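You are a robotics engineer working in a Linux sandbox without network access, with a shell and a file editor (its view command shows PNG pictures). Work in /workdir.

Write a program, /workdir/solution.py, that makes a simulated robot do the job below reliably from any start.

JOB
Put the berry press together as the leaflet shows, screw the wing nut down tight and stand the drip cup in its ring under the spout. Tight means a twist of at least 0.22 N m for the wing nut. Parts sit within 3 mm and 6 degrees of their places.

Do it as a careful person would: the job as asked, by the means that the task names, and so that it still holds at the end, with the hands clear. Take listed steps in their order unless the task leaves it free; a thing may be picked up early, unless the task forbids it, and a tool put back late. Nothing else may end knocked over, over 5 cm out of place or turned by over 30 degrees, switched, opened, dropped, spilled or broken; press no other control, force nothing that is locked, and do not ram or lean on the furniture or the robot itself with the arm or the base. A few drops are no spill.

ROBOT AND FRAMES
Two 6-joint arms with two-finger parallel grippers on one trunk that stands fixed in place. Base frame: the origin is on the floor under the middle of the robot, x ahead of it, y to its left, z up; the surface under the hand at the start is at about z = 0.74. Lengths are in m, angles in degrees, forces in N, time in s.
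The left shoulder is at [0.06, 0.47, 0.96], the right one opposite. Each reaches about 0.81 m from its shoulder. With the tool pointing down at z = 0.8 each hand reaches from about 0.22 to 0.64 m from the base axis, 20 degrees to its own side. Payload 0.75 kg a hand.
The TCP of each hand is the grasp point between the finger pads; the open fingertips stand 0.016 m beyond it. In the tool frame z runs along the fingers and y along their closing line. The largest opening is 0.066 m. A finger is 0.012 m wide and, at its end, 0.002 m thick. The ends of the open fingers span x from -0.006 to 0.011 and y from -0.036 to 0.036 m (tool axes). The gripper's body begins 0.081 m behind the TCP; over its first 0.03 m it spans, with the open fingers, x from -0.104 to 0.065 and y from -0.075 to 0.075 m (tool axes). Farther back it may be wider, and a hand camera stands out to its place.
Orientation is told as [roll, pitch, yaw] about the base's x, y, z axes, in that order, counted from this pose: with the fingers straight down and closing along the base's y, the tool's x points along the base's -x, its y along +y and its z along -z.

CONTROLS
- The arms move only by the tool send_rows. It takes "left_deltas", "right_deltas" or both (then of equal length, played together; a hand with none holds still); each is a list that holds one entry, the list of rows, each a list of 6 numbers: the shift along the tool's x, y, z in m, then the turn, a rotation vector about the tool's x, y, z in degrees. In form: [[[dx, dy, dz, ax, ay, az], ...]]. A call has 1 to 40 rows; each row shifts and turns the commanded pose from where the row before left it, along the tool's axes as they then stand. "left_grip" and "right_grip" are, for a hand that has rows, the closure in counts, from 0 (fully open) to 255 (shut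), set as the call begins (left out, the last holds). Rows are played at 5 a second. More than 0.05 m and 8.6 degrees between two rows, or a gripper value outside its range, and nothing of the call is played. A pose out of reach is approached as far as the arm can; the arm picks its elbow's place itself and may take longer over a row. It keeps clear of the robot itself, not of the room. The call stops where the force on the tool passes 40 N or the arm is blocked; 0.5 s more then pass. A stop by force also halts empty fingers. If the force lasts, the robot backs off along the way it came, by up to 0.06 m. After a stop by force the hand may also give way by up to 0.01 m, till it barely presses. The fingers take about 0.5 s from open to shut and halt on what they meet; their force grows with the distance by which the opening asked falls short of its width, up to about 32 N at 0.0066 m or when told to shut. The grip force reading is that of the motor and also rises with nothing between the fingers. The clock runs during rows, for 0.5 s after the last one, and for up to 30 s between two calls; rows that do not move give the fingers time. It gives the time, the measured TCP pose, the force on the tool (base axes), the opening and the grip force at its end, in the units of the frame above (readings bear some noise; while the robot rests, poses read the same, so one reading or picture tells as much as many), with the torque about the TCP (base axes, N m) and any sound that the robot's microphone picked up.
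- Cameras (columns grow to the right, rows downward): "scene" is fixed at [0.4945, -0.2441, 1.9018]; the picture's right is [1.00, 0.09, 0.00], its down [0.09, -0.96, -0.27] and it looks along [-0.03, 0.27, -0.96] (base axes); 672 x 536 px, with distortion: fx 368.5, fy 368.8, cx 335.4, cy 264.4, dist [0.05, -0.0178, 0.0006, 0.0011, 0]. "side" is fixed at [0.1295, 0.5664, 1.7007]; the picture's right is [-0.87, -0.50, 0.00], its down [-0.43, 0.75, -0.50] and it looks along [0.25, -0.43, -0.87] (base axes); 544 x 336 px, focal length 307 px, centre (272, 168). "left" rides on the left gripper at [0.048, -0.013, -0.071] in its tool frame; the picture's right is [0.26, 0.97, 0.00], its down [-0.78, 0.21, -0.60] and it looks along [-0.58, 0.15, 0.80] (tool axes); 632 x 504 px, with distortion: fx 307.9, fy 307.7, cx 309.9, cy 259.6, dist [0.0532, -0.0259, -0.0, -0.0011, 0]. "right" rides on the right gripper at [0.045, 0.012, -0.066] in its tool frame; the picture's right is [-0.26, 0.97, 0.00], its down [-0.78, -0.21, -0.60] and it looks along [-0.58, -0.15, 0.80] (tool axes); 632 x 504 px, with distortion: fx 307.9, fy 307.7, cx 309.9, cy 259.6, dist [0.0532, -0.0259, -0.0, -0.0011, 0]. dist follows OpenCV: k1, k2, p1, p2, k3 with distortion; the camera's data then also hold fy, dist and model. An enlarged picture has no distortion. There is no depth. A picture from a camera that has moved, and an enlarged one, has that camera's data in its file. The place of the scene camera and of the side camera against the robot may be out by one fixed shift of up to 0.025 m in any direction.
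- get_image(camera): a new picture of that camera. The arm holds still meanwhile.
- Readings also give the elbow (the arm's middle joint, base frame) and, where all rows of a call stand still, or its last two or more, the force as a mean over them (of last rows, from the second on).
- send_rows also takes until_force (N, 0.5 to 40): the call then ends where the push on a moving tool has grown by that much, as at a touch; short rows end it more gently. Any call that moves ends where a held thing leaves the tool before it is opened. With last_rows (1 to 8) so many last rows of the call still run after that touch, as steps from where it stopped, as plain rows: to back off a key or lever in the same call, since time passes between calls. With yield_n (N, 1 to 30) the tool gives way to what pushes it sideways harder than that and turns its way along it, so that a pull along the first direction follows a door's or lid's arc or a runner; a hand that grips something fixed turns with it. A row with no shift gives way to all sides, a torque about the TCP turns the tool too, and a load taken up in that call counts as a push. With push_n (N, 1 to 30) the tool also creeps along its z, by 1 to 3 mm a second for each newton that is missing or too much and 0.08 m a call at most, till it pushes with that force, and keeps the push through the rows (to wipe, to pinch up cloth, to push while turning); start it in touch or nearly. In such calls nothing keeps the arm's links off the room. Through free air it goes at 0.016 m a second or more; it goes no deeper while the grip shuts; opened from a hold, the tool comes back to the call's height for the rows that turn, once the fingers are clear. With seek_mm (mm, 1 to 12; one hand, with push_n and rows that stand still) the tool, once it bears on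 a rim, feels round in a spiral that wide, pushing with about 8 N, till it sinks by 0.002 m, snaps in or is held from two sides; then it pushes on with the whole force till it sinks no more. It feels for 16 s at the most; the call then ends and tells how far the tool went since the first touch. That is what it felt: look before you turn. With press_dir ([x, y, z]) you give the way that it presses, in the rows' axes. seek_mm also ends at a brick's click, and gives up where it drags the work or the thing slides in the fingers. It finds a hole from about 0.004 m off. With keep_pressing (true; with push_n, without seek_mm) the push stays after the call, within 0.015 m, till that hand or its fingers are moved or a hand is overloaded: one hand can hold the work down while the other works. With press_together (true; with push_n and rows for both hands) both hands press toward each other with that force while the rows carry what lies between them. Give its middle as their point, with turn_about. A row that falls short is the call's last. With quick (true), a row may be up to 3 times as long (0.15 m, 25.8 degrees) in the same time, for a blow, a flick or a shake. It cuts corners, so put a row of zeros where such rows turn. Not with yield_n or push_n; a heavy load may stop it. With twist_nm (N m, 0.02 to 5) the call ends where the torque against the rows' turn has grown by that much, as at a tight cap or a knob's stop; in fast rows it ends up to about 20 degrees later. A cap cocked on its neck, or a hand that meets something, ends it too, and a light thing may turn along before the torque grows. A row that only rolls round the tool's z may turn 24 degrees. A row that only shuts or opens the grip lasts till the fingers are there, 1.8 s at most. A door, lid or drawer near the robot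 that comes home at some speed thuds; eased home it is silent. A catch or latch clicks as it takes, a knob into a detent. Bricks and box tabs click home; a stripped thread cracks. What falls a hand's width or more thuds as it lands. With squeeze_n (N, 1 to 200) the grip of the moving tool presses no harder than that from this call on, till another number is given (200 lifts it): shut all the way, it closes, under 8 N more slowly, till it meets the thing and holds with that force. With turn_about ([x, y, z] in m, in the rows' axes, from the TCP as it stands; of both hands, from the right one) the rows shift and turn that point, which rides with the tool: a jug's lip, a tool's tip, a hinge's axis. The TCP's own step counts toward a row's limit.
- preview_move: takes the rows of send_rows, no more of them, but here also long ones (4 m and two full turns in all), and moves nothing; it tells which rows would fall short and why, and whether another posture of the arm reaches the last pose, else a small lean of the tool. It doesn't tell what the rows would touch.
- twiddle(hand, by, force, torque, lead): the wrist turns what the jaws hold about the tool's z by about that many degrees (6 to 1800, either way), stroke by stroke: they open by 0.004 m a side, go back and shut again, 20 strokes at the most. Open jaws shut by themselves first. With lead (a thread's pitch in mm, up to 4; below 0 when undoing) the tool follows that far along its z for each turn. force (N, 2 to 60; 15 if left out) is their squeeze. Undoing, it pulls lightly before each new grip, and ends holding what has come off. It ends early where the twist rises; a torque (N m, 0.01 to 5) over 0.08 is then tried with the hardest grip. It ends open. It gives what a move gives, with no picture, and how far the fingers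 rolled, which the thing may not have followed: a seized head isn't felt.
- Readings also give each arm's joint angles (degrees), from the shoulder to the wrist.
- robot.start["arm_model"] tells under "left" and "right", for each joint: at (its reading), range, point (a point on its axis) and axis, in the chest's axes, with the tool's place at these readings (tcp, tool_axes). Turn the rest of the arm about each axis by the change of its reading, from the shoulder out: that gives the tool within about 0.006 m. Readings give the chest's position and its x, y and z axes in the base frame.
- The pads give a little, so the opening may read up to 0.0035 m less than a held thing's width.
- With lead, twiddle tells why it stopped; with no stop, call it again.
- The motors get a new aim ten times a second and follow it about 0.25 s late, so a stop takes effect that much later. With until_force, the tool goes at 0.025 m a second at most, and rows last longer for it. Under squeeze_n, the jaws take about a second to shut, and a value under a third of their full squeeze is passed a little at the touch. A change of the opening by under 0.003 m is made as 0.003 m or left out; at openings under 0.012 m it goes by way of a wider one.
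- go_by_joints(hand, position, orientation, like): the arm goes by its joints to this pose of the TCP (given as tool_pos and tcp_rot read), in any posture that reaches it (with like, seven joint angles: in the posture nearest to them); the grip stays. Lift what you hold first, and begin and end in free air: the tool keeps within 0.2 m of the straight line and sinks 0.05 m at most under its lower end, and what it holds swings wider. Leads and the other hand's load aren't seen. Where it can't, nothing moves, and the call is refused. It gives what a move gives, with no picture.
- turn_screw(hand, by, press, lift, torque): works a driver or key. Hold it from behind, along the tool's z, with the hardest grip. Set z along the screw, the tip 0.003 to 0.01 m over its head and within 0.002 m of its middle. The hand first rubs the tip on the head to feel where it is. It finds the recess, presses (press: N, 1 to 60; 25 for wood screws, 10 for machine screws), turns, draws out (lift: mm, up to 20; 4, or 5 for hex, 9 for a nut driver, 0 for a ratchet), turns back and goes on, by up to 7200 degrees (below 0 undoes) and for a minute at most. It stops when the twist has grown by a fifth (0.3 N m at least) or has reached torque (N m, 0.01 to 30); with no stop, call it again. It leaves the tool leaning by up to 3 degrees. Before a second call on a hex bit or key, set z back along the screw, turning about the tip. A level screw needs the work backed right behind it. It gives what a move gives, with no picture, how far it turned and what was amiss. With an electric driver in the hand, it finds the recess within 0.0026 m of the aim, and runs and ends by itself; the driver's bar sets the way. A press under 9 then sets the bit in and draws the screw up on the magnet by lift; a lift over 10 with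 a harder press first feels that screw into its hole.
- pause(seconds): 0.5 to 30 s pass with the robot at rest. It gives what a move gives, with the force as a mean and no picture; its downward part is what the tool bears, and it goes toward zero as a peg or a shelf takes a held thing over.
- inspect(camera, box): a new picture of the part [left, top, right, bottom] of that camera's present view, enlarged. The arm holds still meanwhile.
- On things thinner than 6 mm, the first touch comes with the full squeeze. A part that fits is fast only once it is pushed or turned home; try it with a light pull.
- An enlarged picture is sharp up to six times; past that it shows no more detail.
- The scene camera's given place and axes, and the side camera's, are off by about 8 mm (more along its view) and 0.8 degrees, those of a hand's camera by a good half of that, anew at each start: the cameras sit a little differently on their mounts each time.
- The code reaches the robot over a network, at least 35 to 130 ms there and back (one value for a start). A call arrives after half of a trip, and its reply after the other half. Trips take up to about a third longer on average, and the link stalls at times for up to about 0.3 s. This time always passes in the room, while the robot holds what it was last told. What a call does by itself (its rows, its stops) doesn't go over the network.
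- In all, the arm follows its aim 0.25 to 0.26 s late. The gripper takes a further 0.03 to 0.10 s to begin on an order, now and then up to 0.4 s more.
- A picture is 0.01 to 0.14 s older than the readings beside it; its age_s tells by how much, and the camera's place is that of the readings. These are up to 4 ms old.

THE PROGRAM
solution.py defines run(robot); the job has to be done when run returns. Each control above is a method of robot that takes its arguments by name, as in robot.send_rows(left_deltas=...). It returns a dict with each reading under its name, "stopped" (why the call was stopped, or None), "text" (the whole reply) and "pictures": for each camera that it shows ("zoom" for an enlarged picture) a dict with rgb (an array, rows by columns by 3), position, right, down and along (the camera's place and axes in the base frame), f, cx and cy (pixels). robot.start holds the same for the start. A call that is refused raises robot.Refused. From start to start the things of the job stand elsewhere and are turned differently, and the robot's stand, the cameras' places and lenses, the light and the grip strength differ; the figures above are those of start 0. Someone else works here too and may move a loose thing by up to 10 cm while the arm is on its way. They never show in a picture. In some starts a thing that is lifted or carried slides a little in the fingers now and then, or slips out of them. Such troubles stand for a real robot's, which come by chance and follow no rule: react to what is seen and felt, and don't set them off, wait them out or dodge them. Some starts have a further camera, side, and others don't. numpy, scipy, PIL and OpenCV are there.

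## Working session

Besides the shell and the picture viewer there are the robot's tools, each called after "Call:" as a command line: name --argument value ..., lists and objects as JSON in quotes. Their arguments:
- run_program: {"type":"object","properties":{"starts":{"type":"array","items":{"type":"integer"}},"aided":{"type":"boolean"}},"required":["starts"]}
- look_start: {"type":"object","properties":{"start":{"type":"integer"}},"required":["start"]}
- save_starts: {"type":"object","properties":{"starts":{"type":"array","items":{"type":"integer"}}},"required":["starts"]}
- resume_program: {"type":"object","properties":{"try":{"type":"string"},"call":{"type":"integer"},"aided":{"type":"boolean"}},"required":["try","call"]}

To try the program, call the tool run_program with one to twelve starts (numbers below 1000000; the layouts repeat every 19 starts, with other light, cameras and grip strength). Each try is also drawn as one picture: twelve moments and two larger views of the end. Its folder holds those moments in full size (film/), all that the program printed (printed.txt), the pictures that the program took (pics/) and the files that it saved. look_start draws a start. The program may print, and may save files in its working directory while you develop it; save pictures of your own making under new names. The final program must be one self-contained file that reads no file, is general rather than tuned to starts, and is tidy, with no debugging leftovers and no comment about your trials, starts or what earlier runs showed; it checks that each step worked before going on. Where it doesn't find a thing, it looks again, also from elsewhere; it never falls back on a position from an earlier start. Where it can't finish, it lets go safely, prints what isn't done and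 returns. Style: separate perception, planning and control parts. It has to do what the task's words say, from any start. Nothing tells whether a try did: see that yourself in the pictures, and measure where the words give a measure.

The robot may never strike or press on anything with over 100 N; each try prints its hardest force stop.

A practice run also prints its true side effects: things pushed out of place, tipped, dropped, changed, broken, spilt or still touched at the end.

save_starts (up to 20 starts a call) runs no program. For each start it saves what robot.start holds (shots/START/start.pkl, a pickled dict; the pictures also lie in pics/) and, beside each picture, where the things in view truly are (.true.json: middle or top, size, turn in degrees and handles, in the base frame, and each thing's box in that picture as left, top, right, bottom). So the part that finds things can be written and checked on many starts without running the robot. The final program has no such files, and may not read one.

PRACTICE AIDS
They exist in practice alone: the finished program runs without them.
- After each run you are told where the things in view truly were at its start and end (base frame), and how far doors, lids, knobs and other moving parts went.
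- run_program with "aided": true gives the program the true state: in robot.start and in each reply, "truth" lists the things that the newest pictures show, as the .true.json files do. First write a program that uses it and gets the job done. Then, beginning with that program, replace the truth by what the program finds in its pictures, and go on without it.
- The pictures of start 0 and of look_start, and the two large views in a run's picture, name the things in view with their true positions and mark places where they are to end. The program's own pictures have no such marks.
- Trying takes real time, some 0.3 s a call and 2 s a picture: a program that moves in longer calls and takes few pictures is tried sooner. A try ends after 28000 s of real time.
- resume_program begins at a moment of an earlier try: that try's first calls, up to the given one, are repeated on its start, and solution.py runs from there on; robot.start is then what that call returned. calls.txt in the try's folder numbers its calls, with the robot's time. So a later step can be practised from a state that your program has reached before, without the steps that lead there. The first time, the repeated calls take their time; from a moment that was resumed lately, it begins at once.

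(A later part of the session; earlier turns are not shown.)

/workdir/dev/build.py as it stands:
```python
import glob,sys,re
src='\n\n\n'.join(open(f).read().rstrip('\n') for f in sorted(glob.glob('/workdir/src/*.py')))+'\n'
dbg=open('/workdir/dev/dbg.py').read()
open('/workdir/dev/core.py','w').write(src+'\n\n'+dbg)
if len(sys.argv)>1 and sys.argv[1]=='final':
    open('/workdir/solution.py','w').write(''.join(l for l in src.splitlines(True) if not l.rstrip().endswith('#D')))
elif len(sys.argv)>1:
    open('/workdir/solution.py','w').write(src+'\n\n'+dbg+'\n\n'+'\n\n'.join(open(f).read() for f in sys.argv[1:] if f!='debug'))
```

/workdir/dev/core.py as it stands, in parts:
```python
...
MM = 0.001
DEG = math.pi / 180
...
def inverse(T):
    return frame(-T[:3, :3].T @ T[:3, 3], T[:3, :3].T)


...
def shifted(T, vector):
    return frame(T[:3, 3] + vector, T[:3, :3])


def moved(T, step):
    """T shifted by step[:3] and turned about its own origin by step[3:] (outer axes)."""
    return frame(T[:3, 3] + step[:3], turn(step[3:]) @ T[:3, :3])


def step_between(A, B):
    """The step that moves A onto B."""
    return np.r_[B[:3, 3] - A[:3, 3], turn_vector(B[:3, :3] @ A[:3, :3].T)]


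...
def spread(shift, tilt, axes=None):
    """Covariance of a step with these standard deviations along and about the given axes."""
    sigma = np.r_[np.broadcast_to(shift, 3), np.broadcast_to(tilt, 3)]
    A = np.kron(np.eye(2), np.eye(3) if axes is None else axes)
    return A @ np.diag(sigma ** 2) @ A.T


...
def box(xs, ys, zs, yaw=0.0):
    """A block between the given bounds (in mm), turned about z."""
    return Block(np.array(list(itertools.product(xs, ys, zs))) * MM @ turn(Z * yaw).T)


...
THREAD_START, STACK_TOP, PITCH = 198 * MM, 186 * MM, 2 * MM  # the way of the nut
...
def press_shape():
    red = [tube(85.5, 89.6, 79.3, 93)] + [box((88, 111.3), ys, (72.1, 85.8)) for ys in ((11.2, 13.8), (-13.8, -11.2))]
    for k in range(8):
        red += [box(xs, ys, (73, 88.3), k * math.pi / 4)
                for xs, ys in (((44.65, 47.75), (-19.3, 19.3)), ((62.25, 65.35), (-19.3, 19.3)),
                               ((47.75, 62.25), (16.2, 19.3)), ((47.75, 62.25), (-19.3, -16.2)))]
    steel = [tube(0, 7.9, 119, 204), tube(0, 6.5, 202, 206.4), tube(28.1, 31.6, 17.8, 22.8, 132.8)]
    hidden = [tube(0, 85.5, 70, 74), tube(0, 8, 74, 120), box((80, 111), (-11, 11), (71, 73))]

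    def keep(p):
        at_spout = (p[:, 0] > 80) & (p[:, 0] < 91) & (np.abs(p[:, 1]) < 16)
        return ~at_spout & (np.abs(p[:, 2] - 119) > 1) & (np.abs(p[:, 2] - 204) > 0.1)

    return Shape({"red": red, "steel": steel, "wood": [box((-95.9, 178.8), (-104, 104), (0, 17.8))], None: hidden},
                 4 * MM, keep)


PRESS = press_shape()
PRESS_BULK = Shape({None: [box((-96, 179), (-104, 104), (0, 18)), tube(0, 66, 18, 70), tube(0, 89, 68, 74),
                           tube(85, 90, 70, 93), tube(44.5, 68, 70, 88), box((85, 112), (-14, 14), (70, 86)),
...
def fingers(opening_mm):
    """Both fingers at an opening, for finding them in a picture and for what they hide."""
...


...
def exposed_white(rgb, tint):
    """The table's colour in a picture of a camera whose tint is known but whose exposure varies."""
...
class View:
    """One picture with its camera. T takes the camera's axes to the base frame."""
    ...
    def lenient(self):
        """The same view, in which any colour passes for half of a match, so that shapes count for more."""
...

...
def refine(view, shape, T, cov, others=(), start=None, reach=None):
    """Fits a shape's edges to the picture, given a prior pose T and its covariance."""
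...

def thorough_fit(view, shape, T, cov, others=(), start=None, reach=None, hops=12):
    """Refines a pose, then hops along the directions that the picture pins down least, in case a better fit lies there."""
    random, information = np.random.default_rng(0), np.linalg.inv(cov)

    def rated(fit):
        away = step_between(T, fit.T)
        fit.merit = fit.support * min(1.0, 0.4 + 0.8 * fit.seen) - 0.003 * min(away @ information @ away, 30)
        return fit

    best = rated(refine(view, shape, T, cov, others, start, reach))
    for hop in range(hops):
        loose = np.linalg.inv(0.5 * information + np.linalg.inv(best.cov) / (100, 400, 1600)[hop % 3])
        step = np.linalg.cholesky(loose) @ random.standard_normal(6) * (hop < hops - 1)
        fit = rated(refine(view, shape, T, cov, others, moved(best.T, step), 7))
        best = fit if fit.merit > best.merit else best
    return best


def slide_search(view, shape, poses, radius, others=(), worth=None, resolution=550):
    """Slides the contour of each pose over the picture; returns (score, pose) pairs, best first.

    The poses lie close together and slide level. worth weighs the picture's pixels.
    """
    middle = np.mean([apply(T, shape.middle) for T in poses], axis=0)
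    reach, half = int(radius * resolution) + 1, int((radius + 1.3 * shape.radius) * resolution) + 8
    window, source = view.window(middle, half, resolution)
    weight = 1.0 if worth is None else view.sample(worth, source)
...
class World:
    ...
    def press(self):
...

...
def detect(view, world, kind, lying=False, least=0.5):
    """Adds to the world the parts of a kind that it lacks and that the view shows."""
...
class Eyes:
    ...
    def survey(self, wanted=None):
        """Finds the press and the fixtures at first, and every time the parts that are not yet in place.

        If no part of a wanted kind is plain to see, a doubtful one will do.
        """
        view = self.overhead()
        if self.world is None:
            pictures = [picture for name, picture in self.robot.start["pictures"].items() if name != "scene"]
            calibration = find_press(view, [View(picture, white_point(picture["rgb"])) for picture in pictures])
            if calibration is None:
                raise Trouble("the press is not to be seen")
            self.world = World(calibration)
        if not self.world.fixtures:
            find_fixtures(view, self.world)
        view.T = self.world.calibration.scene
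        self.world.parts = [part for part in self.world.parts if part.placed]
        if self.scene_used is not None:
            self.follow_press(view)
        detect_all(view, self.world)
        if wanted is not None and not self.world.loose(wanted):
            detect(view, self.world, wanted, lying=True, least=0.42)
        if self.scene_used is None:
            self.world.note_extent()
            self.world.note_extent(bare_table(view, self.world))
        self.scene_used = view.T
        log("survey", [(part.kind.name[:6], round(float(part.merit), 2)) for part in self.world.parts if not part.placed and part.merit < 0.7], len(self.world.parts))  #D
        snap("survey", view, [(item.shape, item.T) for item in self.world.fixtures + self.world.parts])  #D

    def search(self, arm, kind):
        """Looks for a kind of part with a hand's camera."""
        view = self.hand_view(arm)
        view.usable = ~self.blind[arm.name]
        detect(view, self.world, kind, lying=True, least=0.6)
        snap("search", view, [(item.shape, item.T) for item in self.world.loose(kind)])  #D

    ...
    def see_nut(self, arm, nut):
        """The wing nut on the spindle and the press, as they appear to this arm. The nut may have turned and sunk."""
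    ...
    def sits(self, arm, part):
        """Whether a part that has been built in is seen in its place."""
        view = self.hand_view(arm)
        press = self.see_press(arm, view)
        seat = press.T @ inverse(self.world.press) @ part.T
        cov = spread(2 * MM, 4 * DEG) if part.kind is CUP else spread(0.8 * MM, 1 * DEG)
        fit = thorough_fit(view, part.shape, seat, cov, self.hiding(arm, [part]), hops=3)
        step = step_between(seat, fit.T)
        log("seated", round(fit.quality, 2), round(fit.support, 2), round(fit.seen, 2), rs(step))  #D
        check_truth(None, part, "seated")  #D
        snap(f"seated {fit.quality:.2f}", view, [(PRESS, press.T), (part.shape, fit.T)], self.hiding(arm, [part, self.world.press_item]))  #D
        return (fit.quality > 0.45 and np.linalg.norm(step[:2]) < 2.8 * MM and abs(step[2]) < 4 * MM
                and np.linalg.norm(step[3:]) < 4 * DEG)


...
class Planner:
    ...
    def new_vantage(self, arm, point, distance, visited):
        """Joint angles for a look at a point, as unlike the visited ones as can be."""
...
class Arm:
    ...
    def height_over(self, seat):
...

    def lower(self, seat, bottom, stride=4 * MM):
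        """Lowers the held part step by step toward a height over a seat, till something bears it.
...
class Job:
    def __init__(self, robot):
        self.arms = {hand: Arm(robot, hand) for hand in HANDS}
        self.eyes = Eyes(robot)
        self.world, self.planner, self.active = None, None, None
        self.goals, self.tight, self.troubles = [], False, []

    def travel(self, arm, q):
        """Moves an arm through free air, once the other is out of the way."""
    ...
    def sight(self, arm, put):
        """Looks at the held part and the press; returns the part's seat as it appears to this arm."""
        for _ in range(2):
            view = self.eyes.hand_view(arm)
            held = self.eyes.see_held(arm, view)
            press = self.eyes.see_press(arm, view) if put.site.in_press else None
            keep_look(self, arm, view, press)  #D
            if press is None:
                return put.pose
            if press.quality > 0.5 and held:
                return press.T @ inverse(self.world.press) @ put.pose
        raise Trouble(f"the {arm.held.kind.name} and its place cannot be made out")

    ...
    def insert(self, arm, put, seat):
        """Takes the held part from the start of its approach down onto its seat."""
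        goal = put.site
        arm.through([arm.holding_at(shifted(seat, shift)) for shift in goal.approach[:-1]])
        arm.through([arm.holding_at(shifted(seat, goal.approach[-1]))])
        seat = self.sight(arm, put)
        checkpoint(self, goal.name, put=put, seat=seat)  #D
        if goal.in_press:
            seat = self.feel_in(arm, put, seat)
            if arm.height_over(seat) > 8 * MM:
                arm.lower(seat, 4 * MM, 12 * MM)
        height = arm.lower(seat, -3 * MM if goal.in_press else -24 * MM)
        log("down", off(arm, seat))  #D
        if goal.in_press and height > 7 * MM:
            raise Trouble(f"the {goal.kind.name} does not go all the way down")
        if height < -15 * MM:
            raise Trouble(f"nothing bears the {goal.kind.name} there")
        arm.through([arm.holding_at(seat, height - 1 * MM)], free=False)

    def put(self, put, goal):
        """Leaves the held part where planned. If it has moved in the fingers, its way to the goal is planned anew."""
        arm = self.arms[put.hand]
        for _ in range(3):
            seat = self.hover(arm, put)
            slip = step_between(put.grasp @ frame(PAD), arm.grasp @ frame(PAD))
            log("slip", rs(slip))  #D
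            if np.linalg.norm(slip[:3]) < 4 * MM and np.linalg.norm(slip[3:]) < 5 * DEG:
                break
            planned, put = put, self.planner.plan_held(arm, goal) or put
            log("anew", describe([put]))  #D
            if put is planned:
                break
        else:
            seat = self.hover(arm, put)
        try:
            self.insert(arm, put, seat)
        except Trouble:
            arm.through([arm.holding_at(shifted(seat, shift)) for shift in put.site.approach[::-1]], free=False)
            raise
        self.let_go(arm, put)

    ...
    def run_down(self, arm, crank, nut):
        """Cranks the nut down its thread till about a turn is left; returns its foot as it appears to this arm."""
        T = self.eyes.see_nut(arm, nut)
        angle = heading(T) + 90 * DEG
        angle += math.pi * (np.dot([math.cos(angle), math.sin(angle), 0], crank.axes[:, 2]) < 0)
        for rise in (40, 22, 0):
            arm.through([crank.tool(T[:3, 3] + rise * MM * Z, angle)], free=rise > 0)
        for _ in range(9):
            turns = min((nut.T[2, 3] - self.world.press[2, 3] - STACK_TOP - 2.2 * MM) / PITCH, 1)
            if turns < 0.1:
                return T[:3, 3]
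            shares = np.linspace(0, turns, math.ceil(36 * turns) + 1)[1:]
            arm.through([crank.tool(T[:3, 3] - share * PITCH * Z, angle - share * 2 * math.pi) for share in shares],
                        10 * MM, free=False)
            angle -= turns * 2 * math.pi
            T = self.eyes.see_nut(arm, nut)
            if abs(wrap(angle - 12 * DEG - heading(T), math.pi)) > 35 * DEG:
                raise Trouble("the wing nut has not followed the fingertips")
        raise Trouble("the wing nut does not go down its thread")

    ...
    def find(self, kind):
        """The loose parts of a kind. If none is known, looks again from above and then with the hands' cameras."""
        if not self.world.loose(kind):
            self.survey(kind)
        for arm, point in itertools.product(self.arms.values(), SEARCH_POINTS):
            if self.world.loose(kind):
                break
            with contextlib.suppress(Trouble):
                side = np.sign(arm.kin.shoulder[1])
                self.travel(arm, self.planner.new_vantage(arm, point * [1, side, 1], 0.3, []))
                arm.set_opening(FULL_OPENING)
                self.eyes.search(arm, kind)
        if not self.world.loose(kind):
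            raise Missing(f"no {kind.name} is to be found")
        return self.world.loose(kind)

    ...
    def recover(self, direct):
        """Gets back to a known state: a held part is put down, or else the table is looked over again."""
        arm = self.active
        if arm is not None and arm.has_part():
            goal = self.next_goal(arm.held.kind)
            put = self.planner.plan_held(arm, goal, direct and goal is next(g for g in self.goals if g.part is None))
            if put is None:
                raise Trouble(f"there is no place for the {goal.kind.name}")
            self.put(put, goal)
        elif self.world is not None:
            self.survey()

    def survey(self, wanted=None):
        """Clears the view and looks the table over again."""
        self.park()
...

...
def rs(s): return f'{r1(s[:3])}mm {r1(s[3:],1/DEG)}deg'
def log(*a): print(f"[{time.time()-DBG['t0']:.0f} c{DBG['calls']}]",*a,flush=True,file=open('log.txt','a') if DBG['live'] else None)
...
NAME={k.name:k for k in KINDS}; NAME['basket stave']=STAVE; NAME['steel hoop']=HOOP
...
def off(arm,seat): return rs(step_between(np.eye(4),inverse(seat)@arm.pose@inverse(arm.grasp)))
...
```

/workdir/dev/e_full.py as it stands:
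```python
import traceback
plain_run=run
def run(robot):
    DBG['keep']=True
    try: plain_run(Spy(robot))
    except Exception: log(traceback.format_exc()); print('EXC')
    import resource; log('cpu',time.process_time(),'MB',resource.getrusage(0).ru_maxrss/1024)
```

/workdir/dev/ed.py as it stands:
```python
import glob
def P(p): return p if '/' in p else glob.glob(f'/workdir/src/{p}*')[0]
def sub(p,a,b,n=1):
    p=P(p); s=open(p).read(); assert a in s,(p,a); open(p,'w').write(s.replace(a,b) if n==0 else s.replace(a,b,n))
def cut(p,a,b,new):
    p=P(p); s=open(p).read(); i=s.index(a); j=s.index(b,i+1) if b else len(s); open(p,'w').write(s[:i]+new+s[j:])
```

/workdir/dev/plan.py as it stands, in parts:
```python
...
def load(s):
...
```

View /tmp/v.jpg

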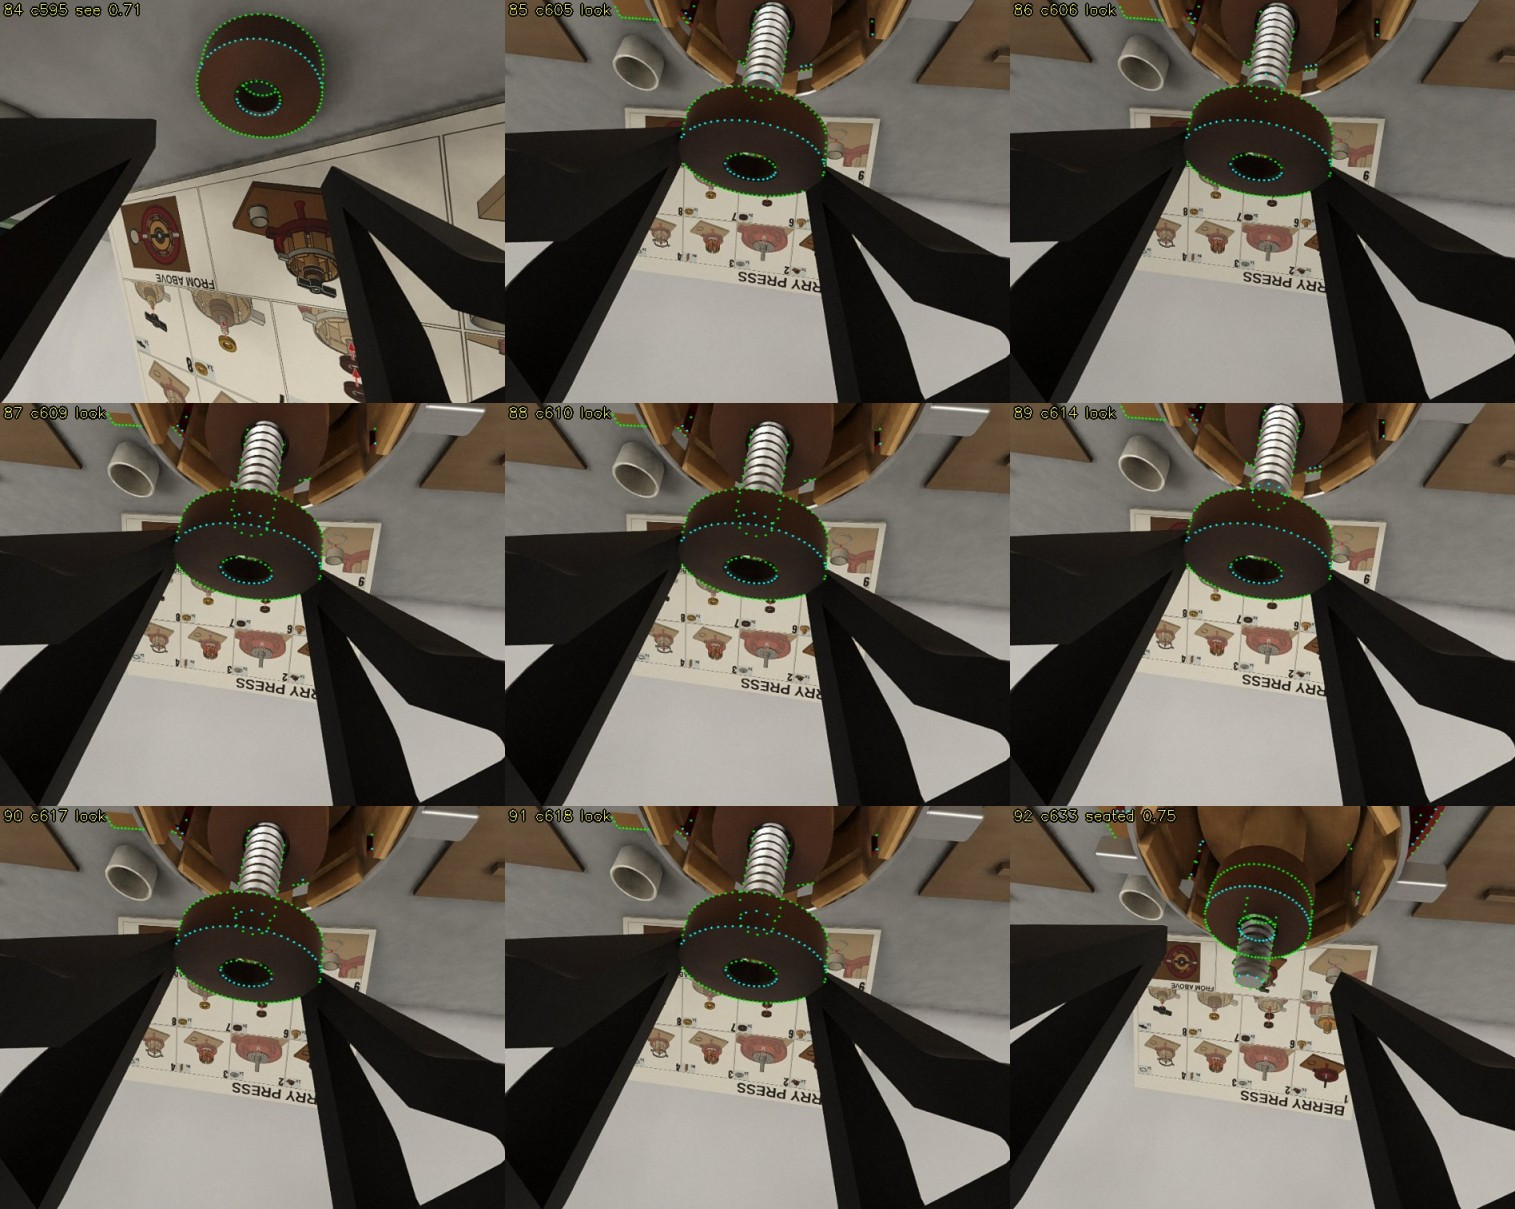

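```bash
cd /workdir; export OMP_NUM_THREADS=1; cat > /tmp/e.py <<'E'
import sys; sys.path.insert(0,'dev')
from ed import *
sub('20','box((-95.9, 178.8), (-104, 104), (0, 17.8))','box((-104.1, 178.8), (-104, 104), (0, 17.8))')
sub('20','box((-96, 179), (-104, 104), (0, 18))','box((-104, 179), (-104, 104), (0, 18))')
cut('30','def thorough_fit(','def slide_search(','''def thorough_fit(view, shape, T, cov, others=(), start=None, reach=None, hops=12):
    """Refines a pose, then hops along the directions that the picture pins down least, in case a better fit lies there.

    A poor fit gets a second opinion that goes less by colour, as light may gleam on a part.
    """
    random, information = np.random.default_rng(0), np.linalg.inv(cov)

    def rated(fit, trust=1.0):
        away = step_between(T, fit.T)
        fit.quality *= trust
        fit.merit = trust * fit.support * min(1.0, 0.4 + 0.8 * fit.seen) - 0.003 * min(away @ information @ away, 30)
        return fit

    best = rated(refine(view, shape, T, cov, others, start, reach))
    for hop in range(hops):
        loose = np.linalg.inv(0.5 * information + np.linalg.inv(best.cov) / (100, 400, 1600)[hop % 3])
        step = np.linalg.cholesky(loose) @ random.standard_normal(6) * (hop < hops - 1)
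        fit = rated(refine(view, shape, T, cov, others, moved(best.T, step), 7))
        best = fit if fit.merit > best.merit else best
    if best.quality < 0.55:
        fit = rated(refine(view.lenient(), shape, T, cov, others, best.T, 7), 0.8)
        best = fit if fit.merit > best.merit else best
    return best


''')
sub('38','''        If no part of a wanted kind is plain to see, a doubtful one will do.''','''        If no part of a wanted kind is plain to see, one of an odd colour or a doubtful one will do.''')
sub('38','''        if wanted is not None and not self.world.loose(wanted):
            detect(view, self.world, wanted, lying=True, least=0.42)
''','''        for look, least in ((view, 0.5), (view.lenient(), 0.58), (view, 0.42)):
            if wanted is not None and not self.world.loose(wanted):
                detect(look, self.world, wanted, lying=True, least=least)
''')
sub('38','''        detect(view, self.world, kind, lying=True, least=0.6)
''','''        for look in (view, view.lenient()):
            if not self.world.loose(kind):
                detect(look, self.world, kind, lying=True, least=0.6)
''')
sub('38','np.linalg.norm(step[:2]) < 2.8 * MM','np.linalg.norm(step[:2]) < 3.5 * MM')
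sub('60','''            if press.quality > 0.5 and held:
                return press.T @ inverse(self.world.press) @ put.pose
''','''            if held and press.quality > 0.5:
                return press.T @ inverse(self.world.press) @ put.pose
            if held and press.seen < 0.05:
                return put.pose
''')
sub('60','''            if arm.height_over(seat) > 8 * MM:
                arm.lower(seat, 4 * MM, 12 * MM)
        height = arm.lower(seat, -3 * MM if goal.in_press else -24 * MM)
        log("down", off(arm, seat))  #D
        if goal.in_press and height > 7 * MM:
''','''            for _ in range(3):
                if arm.height_over(seat) > 9 * MM:
                    arm.lower(seat, 4 * MM, 12 * MM)
        height = arm.lower(seat, -3 * MM if goal.in_press else -24 * MM)
        log("down", off(arm, seat))  #D
        if goal.in_press and height > np.clip(goal.entry - 10 * MM, 7 * MM, 18 * MM):
''')
sub('60','''            angle -= turns * 2 * math.pi
            T = self.eyes.see_nut(arm, nut)
''','''            if turns < 1:
                return T[:3, 3] - turns * PITCH * Z
            T = self.eyes.see_nut(arm, nut)
''')
sub('60','''            self.put(put, goal)
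        elif self.world is not None:
            self.survey()
''','''            self.put(put, goal)
            if put.site is goal:
                return
        if self.world is not None:
            self.survey()
''')
sub('60','"""Gets back to a known state: a held part is put down, or else the table is looked over again."""','"""Gets back to a known state: a held part is built in, or else put down and the table looked over again."""')
sub('60','''                side = np.sign(arm.kin.shoulder[1])
                self.travel(arm, self.planner.new_vantage(arm, point * [1, side, 1], 0.3, []))
''','''                side, visited = np.sign(arm.kin.shoulder[1]), self.searched.setdefault((arm.name, *point), [])
                visited.append(self.planner.new_vantage(arm, point * [1, side, 1], 0.3, visited))
                self.travel(arm, visited[-1])
''')
sub('60','self.goals, self.tight, self.troubles = [], False, []','self.goals, self.tight, self.troubles, self.searched = [], False, [], {}')
E
python3 /tmp/e.py; python3 dev/build.py; cat > /tmp/t1.py <<'E'
import sys,glob; sys.path.insert(0,'dev')
from det import *
import core
for f in sorted(glob.glob('runs/029_start23/k060*_look.pkl'))+sorted(glob.glob('runs/029_start33/k068*_look.pkl'))+sorted(glob.glob('runs/029_start33/k042*_look.pkl')):
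    d=pickle.load(open(f,'rb')); pic=dict(d['pic'],rgb=d['raw']); v=View(pic,exposed_white(d['raw'],d['tint']),d['T'])
    others=[(fingers(round(d['opening']/MM)),d['pose'])]; sh=NAME[d['kind']].shape
    fit=thorough_fit(v,sh,d['P'],spread(1.5*MM,2*DEG),others)
    f2=thorough_fit(v,sh,shifted(d['P'],[0,0,.014]),spread(1.5*MM,2*DEG),others)
    p=refine(v,PRESS,d['press'],spread(2*MM,.5*DEG),others+[(sh,d['P'])])
    print(f[-14:],round(fit.quality,2),rs(step_between(d['P'],fit.T)),round(f2.quality,2),'press',round(p.quality,2),rs(step_between(d['press'],p.T)))
E
python3 /tmp/t1.py; grep -h "draw" runs/029_start35/log.txt | tail -16 | cut -c1-130; grep -h friction runs/029_start35/log.txt
```

```text
k0605_look.pkl 0.55 [-0.7, 0.4, 0.6]mm [-0.1, 0.1, 0.0]deg 0.31 press 0.21 [-0.0, 0.2, 0.3]mm [0.1, -0.1, -0.0]deg
k0606_look.pkl 0.56 [-0.0, -0.0, 0.0]mm [-0.1, 0.1, 0.0]deg 0.35 press 0.22 [-0.0, 0.2, 0.3]mm [0.1, -0.1, -0.1]deg
k0609_look.pkl 0.55 [-0.1, 0.0, 0.0]mm [-0.0, 0.1, -0.0]deg 0.32 press 0.18 [-0.3, -0.5, -0.3]mm [-0.1, 0.1, 0.1]deg
k0680_look.pkl 0.65 [0.5, -0.2, 1.9]mm [-5.9, -2.5, -0.0]deg 0.31 press 0.85 [-0.6, -0.4, -0.0]mm [0.4, -0.7, 0.2]deg
k0684_look.pkl 0.76 [-0.1, -0.5, 0.9]mm [-1.3, 0.7, -0.0]deg 0.49 press 0.48 [-0.1, -0.0, -0.2]mm [-0.0, 0.0, 0.0]deg
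k0689_look.pkl 0.74 [-0.1, -0.0, 0.1]mm [0.2, 0.3, -0.0]deg 0.43 press 0.41 [-0.1, -0.1, -0.2]mm [-0.1, 0.0, 0.1]deg
k0424_look.pkl 0.65 [0.1, 0.2, 0.3]mm [0.2, 0.2, 0.2]deg 0.59 press 0.66 [-0.1, 0.0, 0.1]mm [0.0, 0.1, -0.0]deg
k0427_look.pkl 0.62 [0.1, -0.1, -0.2]mm [0.0, -0.2, 0.1]deg 0.41 press 0.62 [-0.1, -0.2, 0.1]mm [-0.1, 0.1, -0.1]deg
[978 c722]   draw 46 395 [38.5, 10.3] twist -0.01 [-9.8, 6.5, 0.2] [0.5, 1.3, 1.8]
[980 c723]   draw 37 405 [37.9, 9.6] twist -0.04 [-9.7, 5.7, -1.9] [0.3, 1.6, 1.3]
[982 c724]   draw 27 415 [38.3, 9.8] twist -0.03 [-9.0, 6.2, -1.2] [0.9, 2.3, 1.2]
[984 c725]   draw 19 424 [38.5, 10.7] twist -0.06 [-8.8, 5.3, -2.4] [1.2, 3.5, 2.1]
[986 c726]   draw 10 433 [38.0, 10.2] twist -0.06 [-8.8, 5.3, -0.7] [1.2, 4.5, 1.8]
[988 c727]   draw 1 443 [38.0, 9.8] twist -0.04 [-6.1, 5.6, -1.4] [1.7, 4.7, 1.5]
[990 c728]   draw -6 451 [38.4, 9.7] twist 0.05 [-10.0, 8.0, -1.5] [2.7, 6.5, 1.3]
[992 c729]   draw -14 459 [39.0, 10.2] twist 0.07 [-9.3, 8.3, -1.6] [4.3, 7.5, 1.7]
[993 c730]   draw -15 460 [39.7, 9.9] twist 0.02 [0.0, 4.5, 3.4] [7.9, 12.7, 1.5]
[995 c731]   draw -17 462 [39.4, 9.8] twist 0.09 [-2.1, 6.6, 1.4] [10.7, 17.2, 1.3]
[996 c732]   draw -19 464 [39.2, 10.0] twist 0.19 [-3.7, 9.5, 0.6] [13.6, 21.8, 1.4]
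[997 c733]   draw -21 466 [39.2, 9.9] twist 0.25 [-1.5, 10.0, 3.2] [16.5, 25.3, 1.3]
[999 c734]   draw -22 468 [39.0, 9.6] twist 0.31 [-1.6, 11.6, 2.3] [19.4, 29.2, 0.9]
[1001 c735]   draw -25 470 [39.0, 9.7] twist 0.27 [2.0, 8.6, 3.9] [22.4, 32.7, 0.9]
[1002 c736]   draw -26 472 [39.0, 9.8] twist 0.39 [1.3, 12.3, 2.1] [25.9, 36.7, 0.8]
[1004 c737]   draw -27 473 [38.8, 9.5] twist 0.45 [-1.5, 15.2, 0.2] [29.2, 40.7, 0.4]
[851 c669] friction [[11.9, -8.1, 3.2], [-10.5, 6.7, -4.4], [-9.9, 6.5, -3.8], [11.8, -8.6, 2.1], [12.1, -7.9, 1.5]]
```

```bash
cd /workdir; export OMP_NUM_THREADS=1; python3 dev/build.py dev/e_full.py; python3 -c "import solution"; cp -r src src_030; df -h /workdir | tail -1; du -sh runs
```

```text
/dev/vda        252G  5.8G   76G   8% /
3.8G	runs
```

Call:
run_program --starts '[38,39,40,41,24]'

```text
start 38: the program ran to its end; ended at 1548 s after 821 calls; force stops 0; side effects: none; picture: runs/030_start38/film.png
truly, at the start (base frame, m): sieve disc middle [0.364, -0.259, 0.759], turned -87.0 degrees; basket stave middle [0.495, 0.483, 0.779], turned 95.0 degrees; basket stave middle [0.304, 0.435, 0.787], turned 130.0 degrees; basket stave middle [0.443, 0.488, 0.779], turned -163.0 degrees; basket stave middle [0.264, 0.124, 0.747], turned -60.0 degrees; basket stave middle [0.289, 0.254, 0.787], turned -168.0 degrees; basket stave middle [0.577, 0.146, 0.779], turned -1.0 degrees; basket stave middle [0.475, 0.157, 0.779], turned 58.0 degrees; basket stave middle [0.433, 0.202, 0.787], turned 66.0 degrees; steel hoop middle [0.481, 0.342, 0.761], turned -77.0 degrees; press plate middle [0.371, -0.382, 0.778], turned -87.0 degrees; spacer block middle [0.597, -0.09, 0.745], turned 79.0 degrees; spacer block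 middle [0.63, -0.207, 0.752], turned -165.0 degrees; thrust washer middle [0.482, -0.401, 0.76], turned -87.0 degrees; drip cup middle [0.392, -0.511, 0.757], turned -129.0 degrees; wing nut middle [0.521, -0.326, 0.76], turned -168.0 degrees
truly, at the end (base frame, m): sieve disc middle [0.438, 0.021, 0.825], turned 80.0 degrees; basket stave middle [0.493, 0.02, 0.853], turned -180.0 degrees; basket stave middle [0.477, 0.059, 0.853], turned -135.0 degrees; basket stave middle [0.477, -0.019, 0.853], turned -45.0 degrees; basket stave middle [0.383, 0.02, 0.853], turned -180.0 degrees; basket stave middle [0.438, -0.035, 0.853], turned 90.0 degrees; basket stave middle [0.438, 0.075, 0.853], turned 90.0 degrees; basket stave middle [0.399, -0.019, 0.853], turned 45.0 degrees; basket stave middle [0.399, 0.059, 0.853], turned 135.0 degrees; steel hoop middle [0.437, 0.019, 0.881], turned 90.0 degrees; press plate middle [0.438, 0.021, 0.866], turned 138.0 degrees; spacer block middle [0.439, 0.02, 0.912], turned 85.0 degrees; spacer block middle [0.438, 0.021, 0.901], turned -138.0 degrees; thrust washer middle [0.439, 0.02, 0.922], turned -162.0 degrees; drip cup middle [0.437, -0.114, 0.775], turned -144.0 degrees; wing nut middle [0.438, 0.02, 0.938], turned 44.0 degrees
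The press is together, the nut is tight, the cup is in its ring.

start 39: the program ran to its end; ended at 1350 s after 629 calls; force stops 0; side effects: none; picture: runs/030_start39/film.png
truly, at the start (base frame, m): sieve disc middle [0.343, -0.251, 0.759], turned -104.0 degrees; basket stave middle [0.32, 0.48, 0.779], turned 42.0 degrees; basket stave middle [0.291, 0.097, 0.779], turned 89.0 degrees; basket stave middle [0.467, 0.532, 0.779], turned -52.0 degrees; basket stave middle [0.391, 0.504, 0.779], turned -2.0 degrees; basket stave middle [0.307, 0.316, 0.787], turned 68.0 degrees; basket stave middle [0.611, 0.075, 0.779], turned 47.0 degrees; basket stave middle [0.28, 0.055, 0.779], turned 136.0 degrees; basket stave middle [0.588, 0.141, 0.779], turned -142.0 degrees; steel hoop middle [0.58, 0.3, 0.762], turned -119.0 degrees; press plate middle [0.424, -0.549, 0.77], turned -165.0 degrees; spacer block middle [0.482, -0.209, 0.753], turned -72.0 degrees; spacer block middle [0.726, -0.385, 0.745], turned -131.0 degrees; thrust washer middle [0.458, -0.4, 0.76], turned -93.0 degrees; drip cup middle [0.497, -0.305, 0.765], turned 27.0 degrees; wing nut middle [0.672, -0.197, 0.752], turned -135.0 degrees
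truly, at the end (base frame, m): sieve disc middle [0.438, 0.02, 0.825], turned 60.0 degrees; basket stave middle [0.4, 0.063, 0.855], turned 135.0 degrees; basket stave middle [0.477, 0.058, 0.853], turned -135.0 degrees; basket stave middle [0.493, 0.02, 0.853], turned 0.0 degrees; basket stave middle [0.438, -0.035, 0.853], turned 90.0 degrees; basket stave middle [0.399, -0.019, 0.853], turned -135.0 degrees; basket stave middle [0.383, 0.02, 0.853], turned 0.0 degrees; basket stave middle [0.477, -0.019, 0.853], turned 135.0 degrees; basket stave middle [0.437, 0.077, 0.854], turned -90.0 degrees; steel hoop middle [0.411, 0.092, 0.83], turned 23.0 degrees; press plate middle [0.424, -0.549, 0.77], turned -165.0 degrees; spacer block middle [0.482, -0.209, 0.753], turned -72.0 degrees; spacer block middle [0.726, -0.385, 0.745], turned -131.0 degrees; thrust washer middle [0.458, -0.4, 0.76], turned -93.0 degrees; drip cup middle [0.497, -0.305, 0.765], turned 27.0 degrees; wing nut middle [0.672, -0.197, 0.752], turned -135.0 degrees
hoop: the left arm stopped: stopped in row 6 (left hand): the held thing left the tool; the commanded pose is now the measured one
hoop: the left arm did not get there
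hoop: the left arm stopped: stopped in row 9 (left hand): the held thing left the tool; the commanded pose is now the measured one
hoop: no hoop is to be found
hoop: no hoop is to be found
hoop: no hoop is to be found
Giving up: hoop did not work out
Not done: hoop, press plate, lower spacer block, upper spacer block, thrust washer, wing nut, drip cup, tightening the wing nut

start 40: the program ran to its end; ended at 932 s after 406 calls; force stops 0; side effects: none; picture: runs/030_start40/film.png
truly, at the start (base frame, m): sieve disc middle [0.33, -0.148, 0.759], turned -92.0 degrees; basket stave middle [0.462, 0.608, 0.779], turned -143.0 degrees; basket stave middle [0.344, 0.504, 0.787], turned 2.0 degrees; basket stave middle [0.354, 0.425, 0.787], turned -7.0 degrees; basket stave middle [0.394, 0.239, 0.77], turned -8.0 degrees; basket stave middle [0.364, 0.563, 0.779], turned -119.0 degrees; basket stave middle [0.634, 0.23, 0.779], turned -85.0 degrees; basket stave middle [0.297, 0.235, 0.779], turned -88.0 degrees; basket stave middle [0.649, 0.046, 0.779], turned -96.0 degrees; steel hoop middle [0.488, 0.405, 0.765], turned 84.0 degrees; press plate middle [0.325, -0.271, 0.778], turned -92.0 degrees; spacer block middle [0.497, -0.235, 0.753], turned -103.0 degrees; spacer block middle [0.403, -0.392, 0.745], turned -46.0 degrees; thrust washer middle [0.434, -0.301, 0.76], turned -92.0 degrees; drip cup middle [0.603, -0.26, 0.762], turned -85.0 degrees; wing nut middle [0.604, -0.123, 0.758], turned -31.0 degrees
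truly, at the end (base frame, m): sieve disc middle [0.438, 0.119, 0.825], turned -170.0 degrees; basket stave middle [0.399, 0.159, 0.853], turned -45.0 degrees; basket stave middle [0.438, 0.065, 0.853], turned 90.0 degrees; basket stave middle [0.493, 0.12, 0.853], turned 0.0 degrees; basket stave middle [0.394, 0.24, 0.769], turned -8.0 degrees; basket stave middle [0.438, 0.175, 0.853], turned -90.0 degrees; basket stave middle [0.399, 0.081, 0.853], turned -135.0 degrees; basket stave middle [0.477, 0.081, 0.853], turned 135.0 degrees; basket stave middle [0.383, 0.12, 0.853], turned -180.0 degrees; steel hoop middle [0.679, 0.613, 0.747], turned -157.0 degrees; press plate middle [0.325, -0.271, 0.778], turned -92.0 degrees; spacer block middle [0.497, -0.235, 0.753], turned -103.0 degrees; spacer block middle [0.403, -0.392, 0.745], turned -46.0 degrees; thrust washer middle [0.434, -0.301, 0.76], turned -92.0 degrees; drip cup middle [0.603, -0.26, 0.762], turned -85.0 degrees; wing nut middle [0.604, -0.123, 0.758], turned -31.0 degrees
sieve disc: the sieve disc is not where it was
stave 4: no stave can be brought to its place
stave 4: no stave can be brought to its place
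stave 4: no stave can be brought to its place
Giving up: stave 4 did not work out
Not done: stave 4, hoop, press plate, lower spacer block, upper spacer block, thrust washer, wing nut, drip cup, tightening the wing nut

start 41: the program ran to its end; ended at 1562 s after 843 calls; force stops 0; side effects: none; picture: runs/030_start41/film.png
truly, at the start (base frame, m): sieve disc middle [0.298, -0.174, 0.759], turned 177.0 degrees; basket stave middle [0.414, 0.173, 0.767], turned 90.0 degrees; basket stave middle [0.287, 0.567, 0.779], turned -4.0 degrees; basket stave middle [0.38, 0.335, 0.787], turned -84.0 degrees; basket stave middle [0.474, 0.309, 0.787], turned -2.0 degrees; basket stave middle [0.412, 0.271, 0.787], turned 76.0 degrees; basket stave middle [0.537, 0.186, 0.779], turned -82.0 degrees; basket stave middle [0.328, 0.535, 0.779], turned -95.0 degrees; basket stave middle [0.422, 0.2, 0.767], turned -90.0 degrees; steel hoop middle [0.471, 0.477, 0.758], turned -161.0 degrees; press plate middle [0.323, -0.424, 0.775], turned -5.0 degrees; spacer block middle [0.689, -0.28, 0.745], turned 84.0 degrees; spacer block middle [0.518, -0.299, 0.753], turned 156.0 degrees; thrust washer middle [0.408, -0.36, 0.76], turned -90.0 degrees; drip cup middle [0.498, -0.48, 0.757], turned -118.0 degrees; wing nut middle [0.511, -0.153, 0.76], turned -4.0 degrees
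truly, at the end (base frame, m): sieve disc middle [0.388, 0.07, 0.825], turned 26.0 degrees; basket stave middle [0.349, 0.031, 0.853], turned -136.0 degrees; basket stave middle [0.349, 0.109, 0.853], turned 135.0 degrees; basket stave middle [0.333, 0.07, 0.853], turned 180.0 degrees; basket stave middle [0.388, 0.015, 0.853], turned -90.0 degrees; basket stave middle [0.427, 0.109, 0.853], turned -135.0 degrees; basket stave middle [0.443, 0.07, 0.853], turned 180.0 degrees; basket stave middle [0.427, 0.031, 0.853], turned -45.0 degrees; basket stave middle [0.388, 0.125, 0.853], turned -90.0 degrees; steel hoop middle [0.39, 0.07, 0.881], turned -90.0 degrees; press plate middle [0.389, 0.07, 0.866], turned 152.0 degrees; spacer block middle [0.388, 0.069, 0.912], turned 92.0 degrees; spacer block middle [0.388, 0.069, 0.901], turned 62.0 degrees; thrust washer middle [0.388, 0.07, 0.922], turned 134.0 degrees; drip cup middle [0.389, -0.064, 0.775], turned -114.0 degrees; wing nut middle [0.388, 0.07, 0.938], turned 21.0 degrees
stave 8: the stave is not where it was
wing nut: no wing nut can be brought to its place
drip cup: the right arm stopped: stopped in row 7 (right hand): the held thing left the tool; the commanded pose is now the measured one
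The press is together, the nut is tight, the cup is in its ring.

start 24: the program ran to its end; ended at 1722 s after 866 calls; force stops 0; side effects: none; picture: runs/030_start24/film.png
truly, at the start (base frame, m): sieve disc middle [0.557, -0.23, 0.759], turned 24.0 degrees; basket stave middle [0.502, 0.358, 0.779], turned 1.0 degrees; basket stave middle [0.447, 0.409, 0.787], turned -161.0 degrees; basket stave middle [0.445, 0.458, 0.787], turned 160.0 degrees; basket stave middle [0.353, 0.563, 0.787], turned -172.0 degrees; basket stave middle [0.327, 0.687, 0.747], turned -92.0 degrees; basket stave middle [0.625, 0.312, 0.779], turned -115.0 degrees; basket stave middle [0.603, 0.271, 0.779], turned -107.0 degrees; basket stave middle [0.403, 0.363, 0.779], turned 178.0 degrees; steel hoop middle [0.542, 0.591, 0.761], turned -146.0 degrees; press plate middle [0.331, -0.104, 0.778], turned -91.0 degrees; spacer block middle [0.643, -0.11, 0.745], turned 70.0 degrees; spacer block middle [0.436, -0.095, 0.753], turned 115.0 degrees; thrust washer middle [0.458, -0.21, 0.76], turned -90.0 degrees; drip cup middle [0.627, 0.071, 0.757], turned 112.0 degrees; wing nut middle [0.361, -0.335, 0.752], turned -91.0 degrees
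truly, at the end (base frame, m): sieve disc middle [0.439, 0.22, 0.825], turned 129.0 degrees; basket stave middle [0.399, 0.258, 0.853], turned -45.0 degrees; basket stave middle [0.383, 0.22, 0.853], turned 0.0 degrees; basket stave middle [0.493, 0.219, 0.853], turned 180.0 degrees; basket stave middle [0.477, 0.181, 0.853], turned -45.0 degrees; basket stave middle [0.399, 0.181, 0.853], turned 45.0 degrees; basket stave middle [0.477, 0.258, 0.853], turned 45.0 degrees; basket stave middle [0.438, 0.275, 0.853], turned 90.0 degrees; basket stave middle [0.438, 0.165, 0.853], turned -90.0 degrees; steel hoop middle [0.439, 0.221, 0.881], turned 90.0 degrees; press plate middle [0.439, 0.22, 0.866], turned -61.0 degrees; spacer block middle [0.438, 0.219, 0.912], turned 163.0 degrees; spacer block middle [0.438, 0.22, 0.901], turned -122.0 degrees; thrust washer middle [0.438, 0.219, 0.922], turned 44.0 degrees; drip cup middle [0.44, 0.088, 0.775], turned -141.0 degrees; wing nut middle [0.438, 0.22, 0.938], turned 99.0 degrees
upper spacer block: the spacer block is not where it was
The press is together, the nut is tight, the cup is in its ring.
```

```bash
cd /workdir; export OMP_NUM_THREADS=1; awk '/##### hoop/{f=1} f' runs/030_start39/log.txt | grep -v creep | cut -c1-260 | head -60; ls runs/030_start39/s*.jpg | wc -l
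```

```text
[458 c361] ##### hoop
[458 c361] ===== at[58,29]:l 1.2 w12z10 t14 sk-13 o40 > hoop:l 0.1 w12z10 t15 o27
[464 c365] see hoop 0.77 0.32 [2.2, 3.2, 0.9]mm [0.5, -1.2, 0.6]deg
[465 c365] chain at[59,30]:l 1.3 w12z10 t14 sk-13 o40 > hoop:l 0.1 w12z10 t15 o27
[467 c368] see hoop 0.86 0.34 [0.0, -0.2, 0.2]mm [0.5, -0.4, -0.1]deg
[468 c371] at part [0.3, 0.6, -1.7]
[470 c373] closed [11.6, 12.0]
[471 c374] STOP time_s: 739.0
left_tool_pos: [0.5422, 0.2361, 0.8373]
left_tcp_rot: [-13.4, 9.4, -132.9]
left_contact_force: [3.6, -3.0, 0.3]
left_wrist_torque: [0.06, 0.18, 0.01]
left_width: 0.0
left_gripper_force: 17.9
left_joint angles: [30.3, 54.3, 0.0, 46.8, -11.9, 90.2, -100.4]
left_elbow: [0.3001, 0.33, 1.0871]
right_tool_pos: [0.2438, -0.6006, 1.2972]
right_tcp_rot: [1.0, -35.4, -35.8]
right_contact_force
[471 c374] TROUBLE hoop the left arm stopped: stopped in row 6 (left hand): the held thing left the tool; the commanded pose is now the measured one
[474 c377] anchor [3.8, -5.2, -0.7]mm [0.9, 0.8, -0.1]deg [0.8, 0.4, -1.7]mm [-0.1, -0.1, -0.3]deg
[484 c394] follow 0.8 [0.0, -0.0, 0.0]mm [0.0, -0.0, -0.0]deg
[508 c394] survey [] 16
[508 c394] ===== at[59,29]:l 0.1 w12z9 t12 o34 > hoop:l 0.0 w12z9 t10 o27
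[514 c395]   miss left [-9.0, -20.9, -12.5] [3.8, -2.0, 0.6, -3.6, -0.3, 2.3] [-3.5, 0.7, -0.7, 3.5, 0.2, -2.3] [-31.0, 43.0, 65.0, 16.0, 73.0, 86.0]
[516 c397] see hoop 0.96 0.31 [1.7, 2.8, -0.1]mm [-1.4, -0.9, 0.8]deg
[516 c397] chain at[59,29]:l 0.1 w12z9 t12 o34 > hoop:l 0.0 w12z9 t10 o27
[518 c400] see hoop 0.92 0.35 [-0.1, -0.3, -0.9]mm [-0.5, -0.8, 0.3]deg
[519 c403] at part [-0.1, -1.3, 1.0]
[521 c405] closed [11.6, 12.0]
[528 c408]   miss left [41.3, 51.2, -3.0] [-6.0, 0.3, -0.8, -2.7, 0.3, -1.3] [0.1, -1.0, -0.4, 0.2, -0.5, -0.9] [-35.0, 32.0, 59.0, -5.0, 83.0, -129.0]
[528 c408] TROUBLE hoop the left arm did not get there
[531 c409] STOP time_s: 801.9
left_tool_pos: [0.4508, 0.1197, 1.0264]
left_tcp_rot: [-9.1, 8.3, 67.9]
left_contact_force: [3.8, -2.7, 2.3]
left_wrist_torque: [0.18, 0.15, 0.0]
left_width: 0.0
left_gripper_force: 17.5
left_joint angles: [40.0, 26.3, 0.0, 60.1, 5.0, 82.4, 108.3]
left_elbow: [0.203, 0.3501, 1.2029]
right_tool_pos: [0.2438, -0.6006, 1.2972]
right_tcp_rot: [1.0, -35.4, -35.8]
right_contact_force: [0.6
[531 c409] TROUBLE hoop the left arm stopped: stopped in row 9 (left hand): the held thing left the tool; the commanded pose is now the measured one
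[534 c412] anchor [4.0, -4.7, -1.2]mm [0.8, 1.1, 0.1]deg [0.4, 0.1, -2.7]mm [-0.4, 0.4, 0.0]deg
[543 c429] follow 0.76 [0.1, -0.1, 0.0]mm [0.0, -0.0, -0.0]deg
[557 c429] survey [] 15
[571 c446] follow 0.75 [0.0, -0.0, 0.0]mm [0.0, -0.0, -0.0]deg
[606 c446] survey [('thrust', 0.69)] 15
[617 c447]   miss left [-9.2, -9.4, -11.8] [3.4, -1.9, 0.7, -3.0, -0.4, 2.6] [-3.5, 0.8, -0.8, 3.3, 0.0, -2.4] [-46.0, 16.0, 85.0, -6.0, 86.0, -5.0]
[656 c465]   miss right [-9.7, 14.0, -4.8] [-3.7, -0.8, 1.3, 2.8, -0.5, -1.8] [3.5, 0.2, -0.7, -3.2, 0.2, 2.0] [23.0, 24.0, 81.0, 29.0, 94.0, 2.0]
[689 c480] TROUBLE hoop no hoop is to be found
[704 c499] follow 0.75 [0.1, -0.1, 0.0]mm [0.0, -0.0, -0.1]deg
[715 c499] survey [] 15
[730 c516] follow 0.76 [0.0, -0.1, 0.0]mm [0.0, -0.0, -0.0]deg
[757 c516] survey [] 15
[817 c538]   miss right [-7.3, 16.1, 4.9] [-2.9, -0.8, 0.6, 3.3, -0.2, -1.6] [3.1, 0.3, -0.5, -2.6, 0.2, 1.3] [69.0, -15.0, 137.0, -60.0, 39.0, -58.0]
[855 c555] TROUBLE hoop no hoop is to be found
[871 c574] follow 0.75 [0.1, -0.1, -0.0]mm [0.0, -0.0, -0.0]deg
87
```

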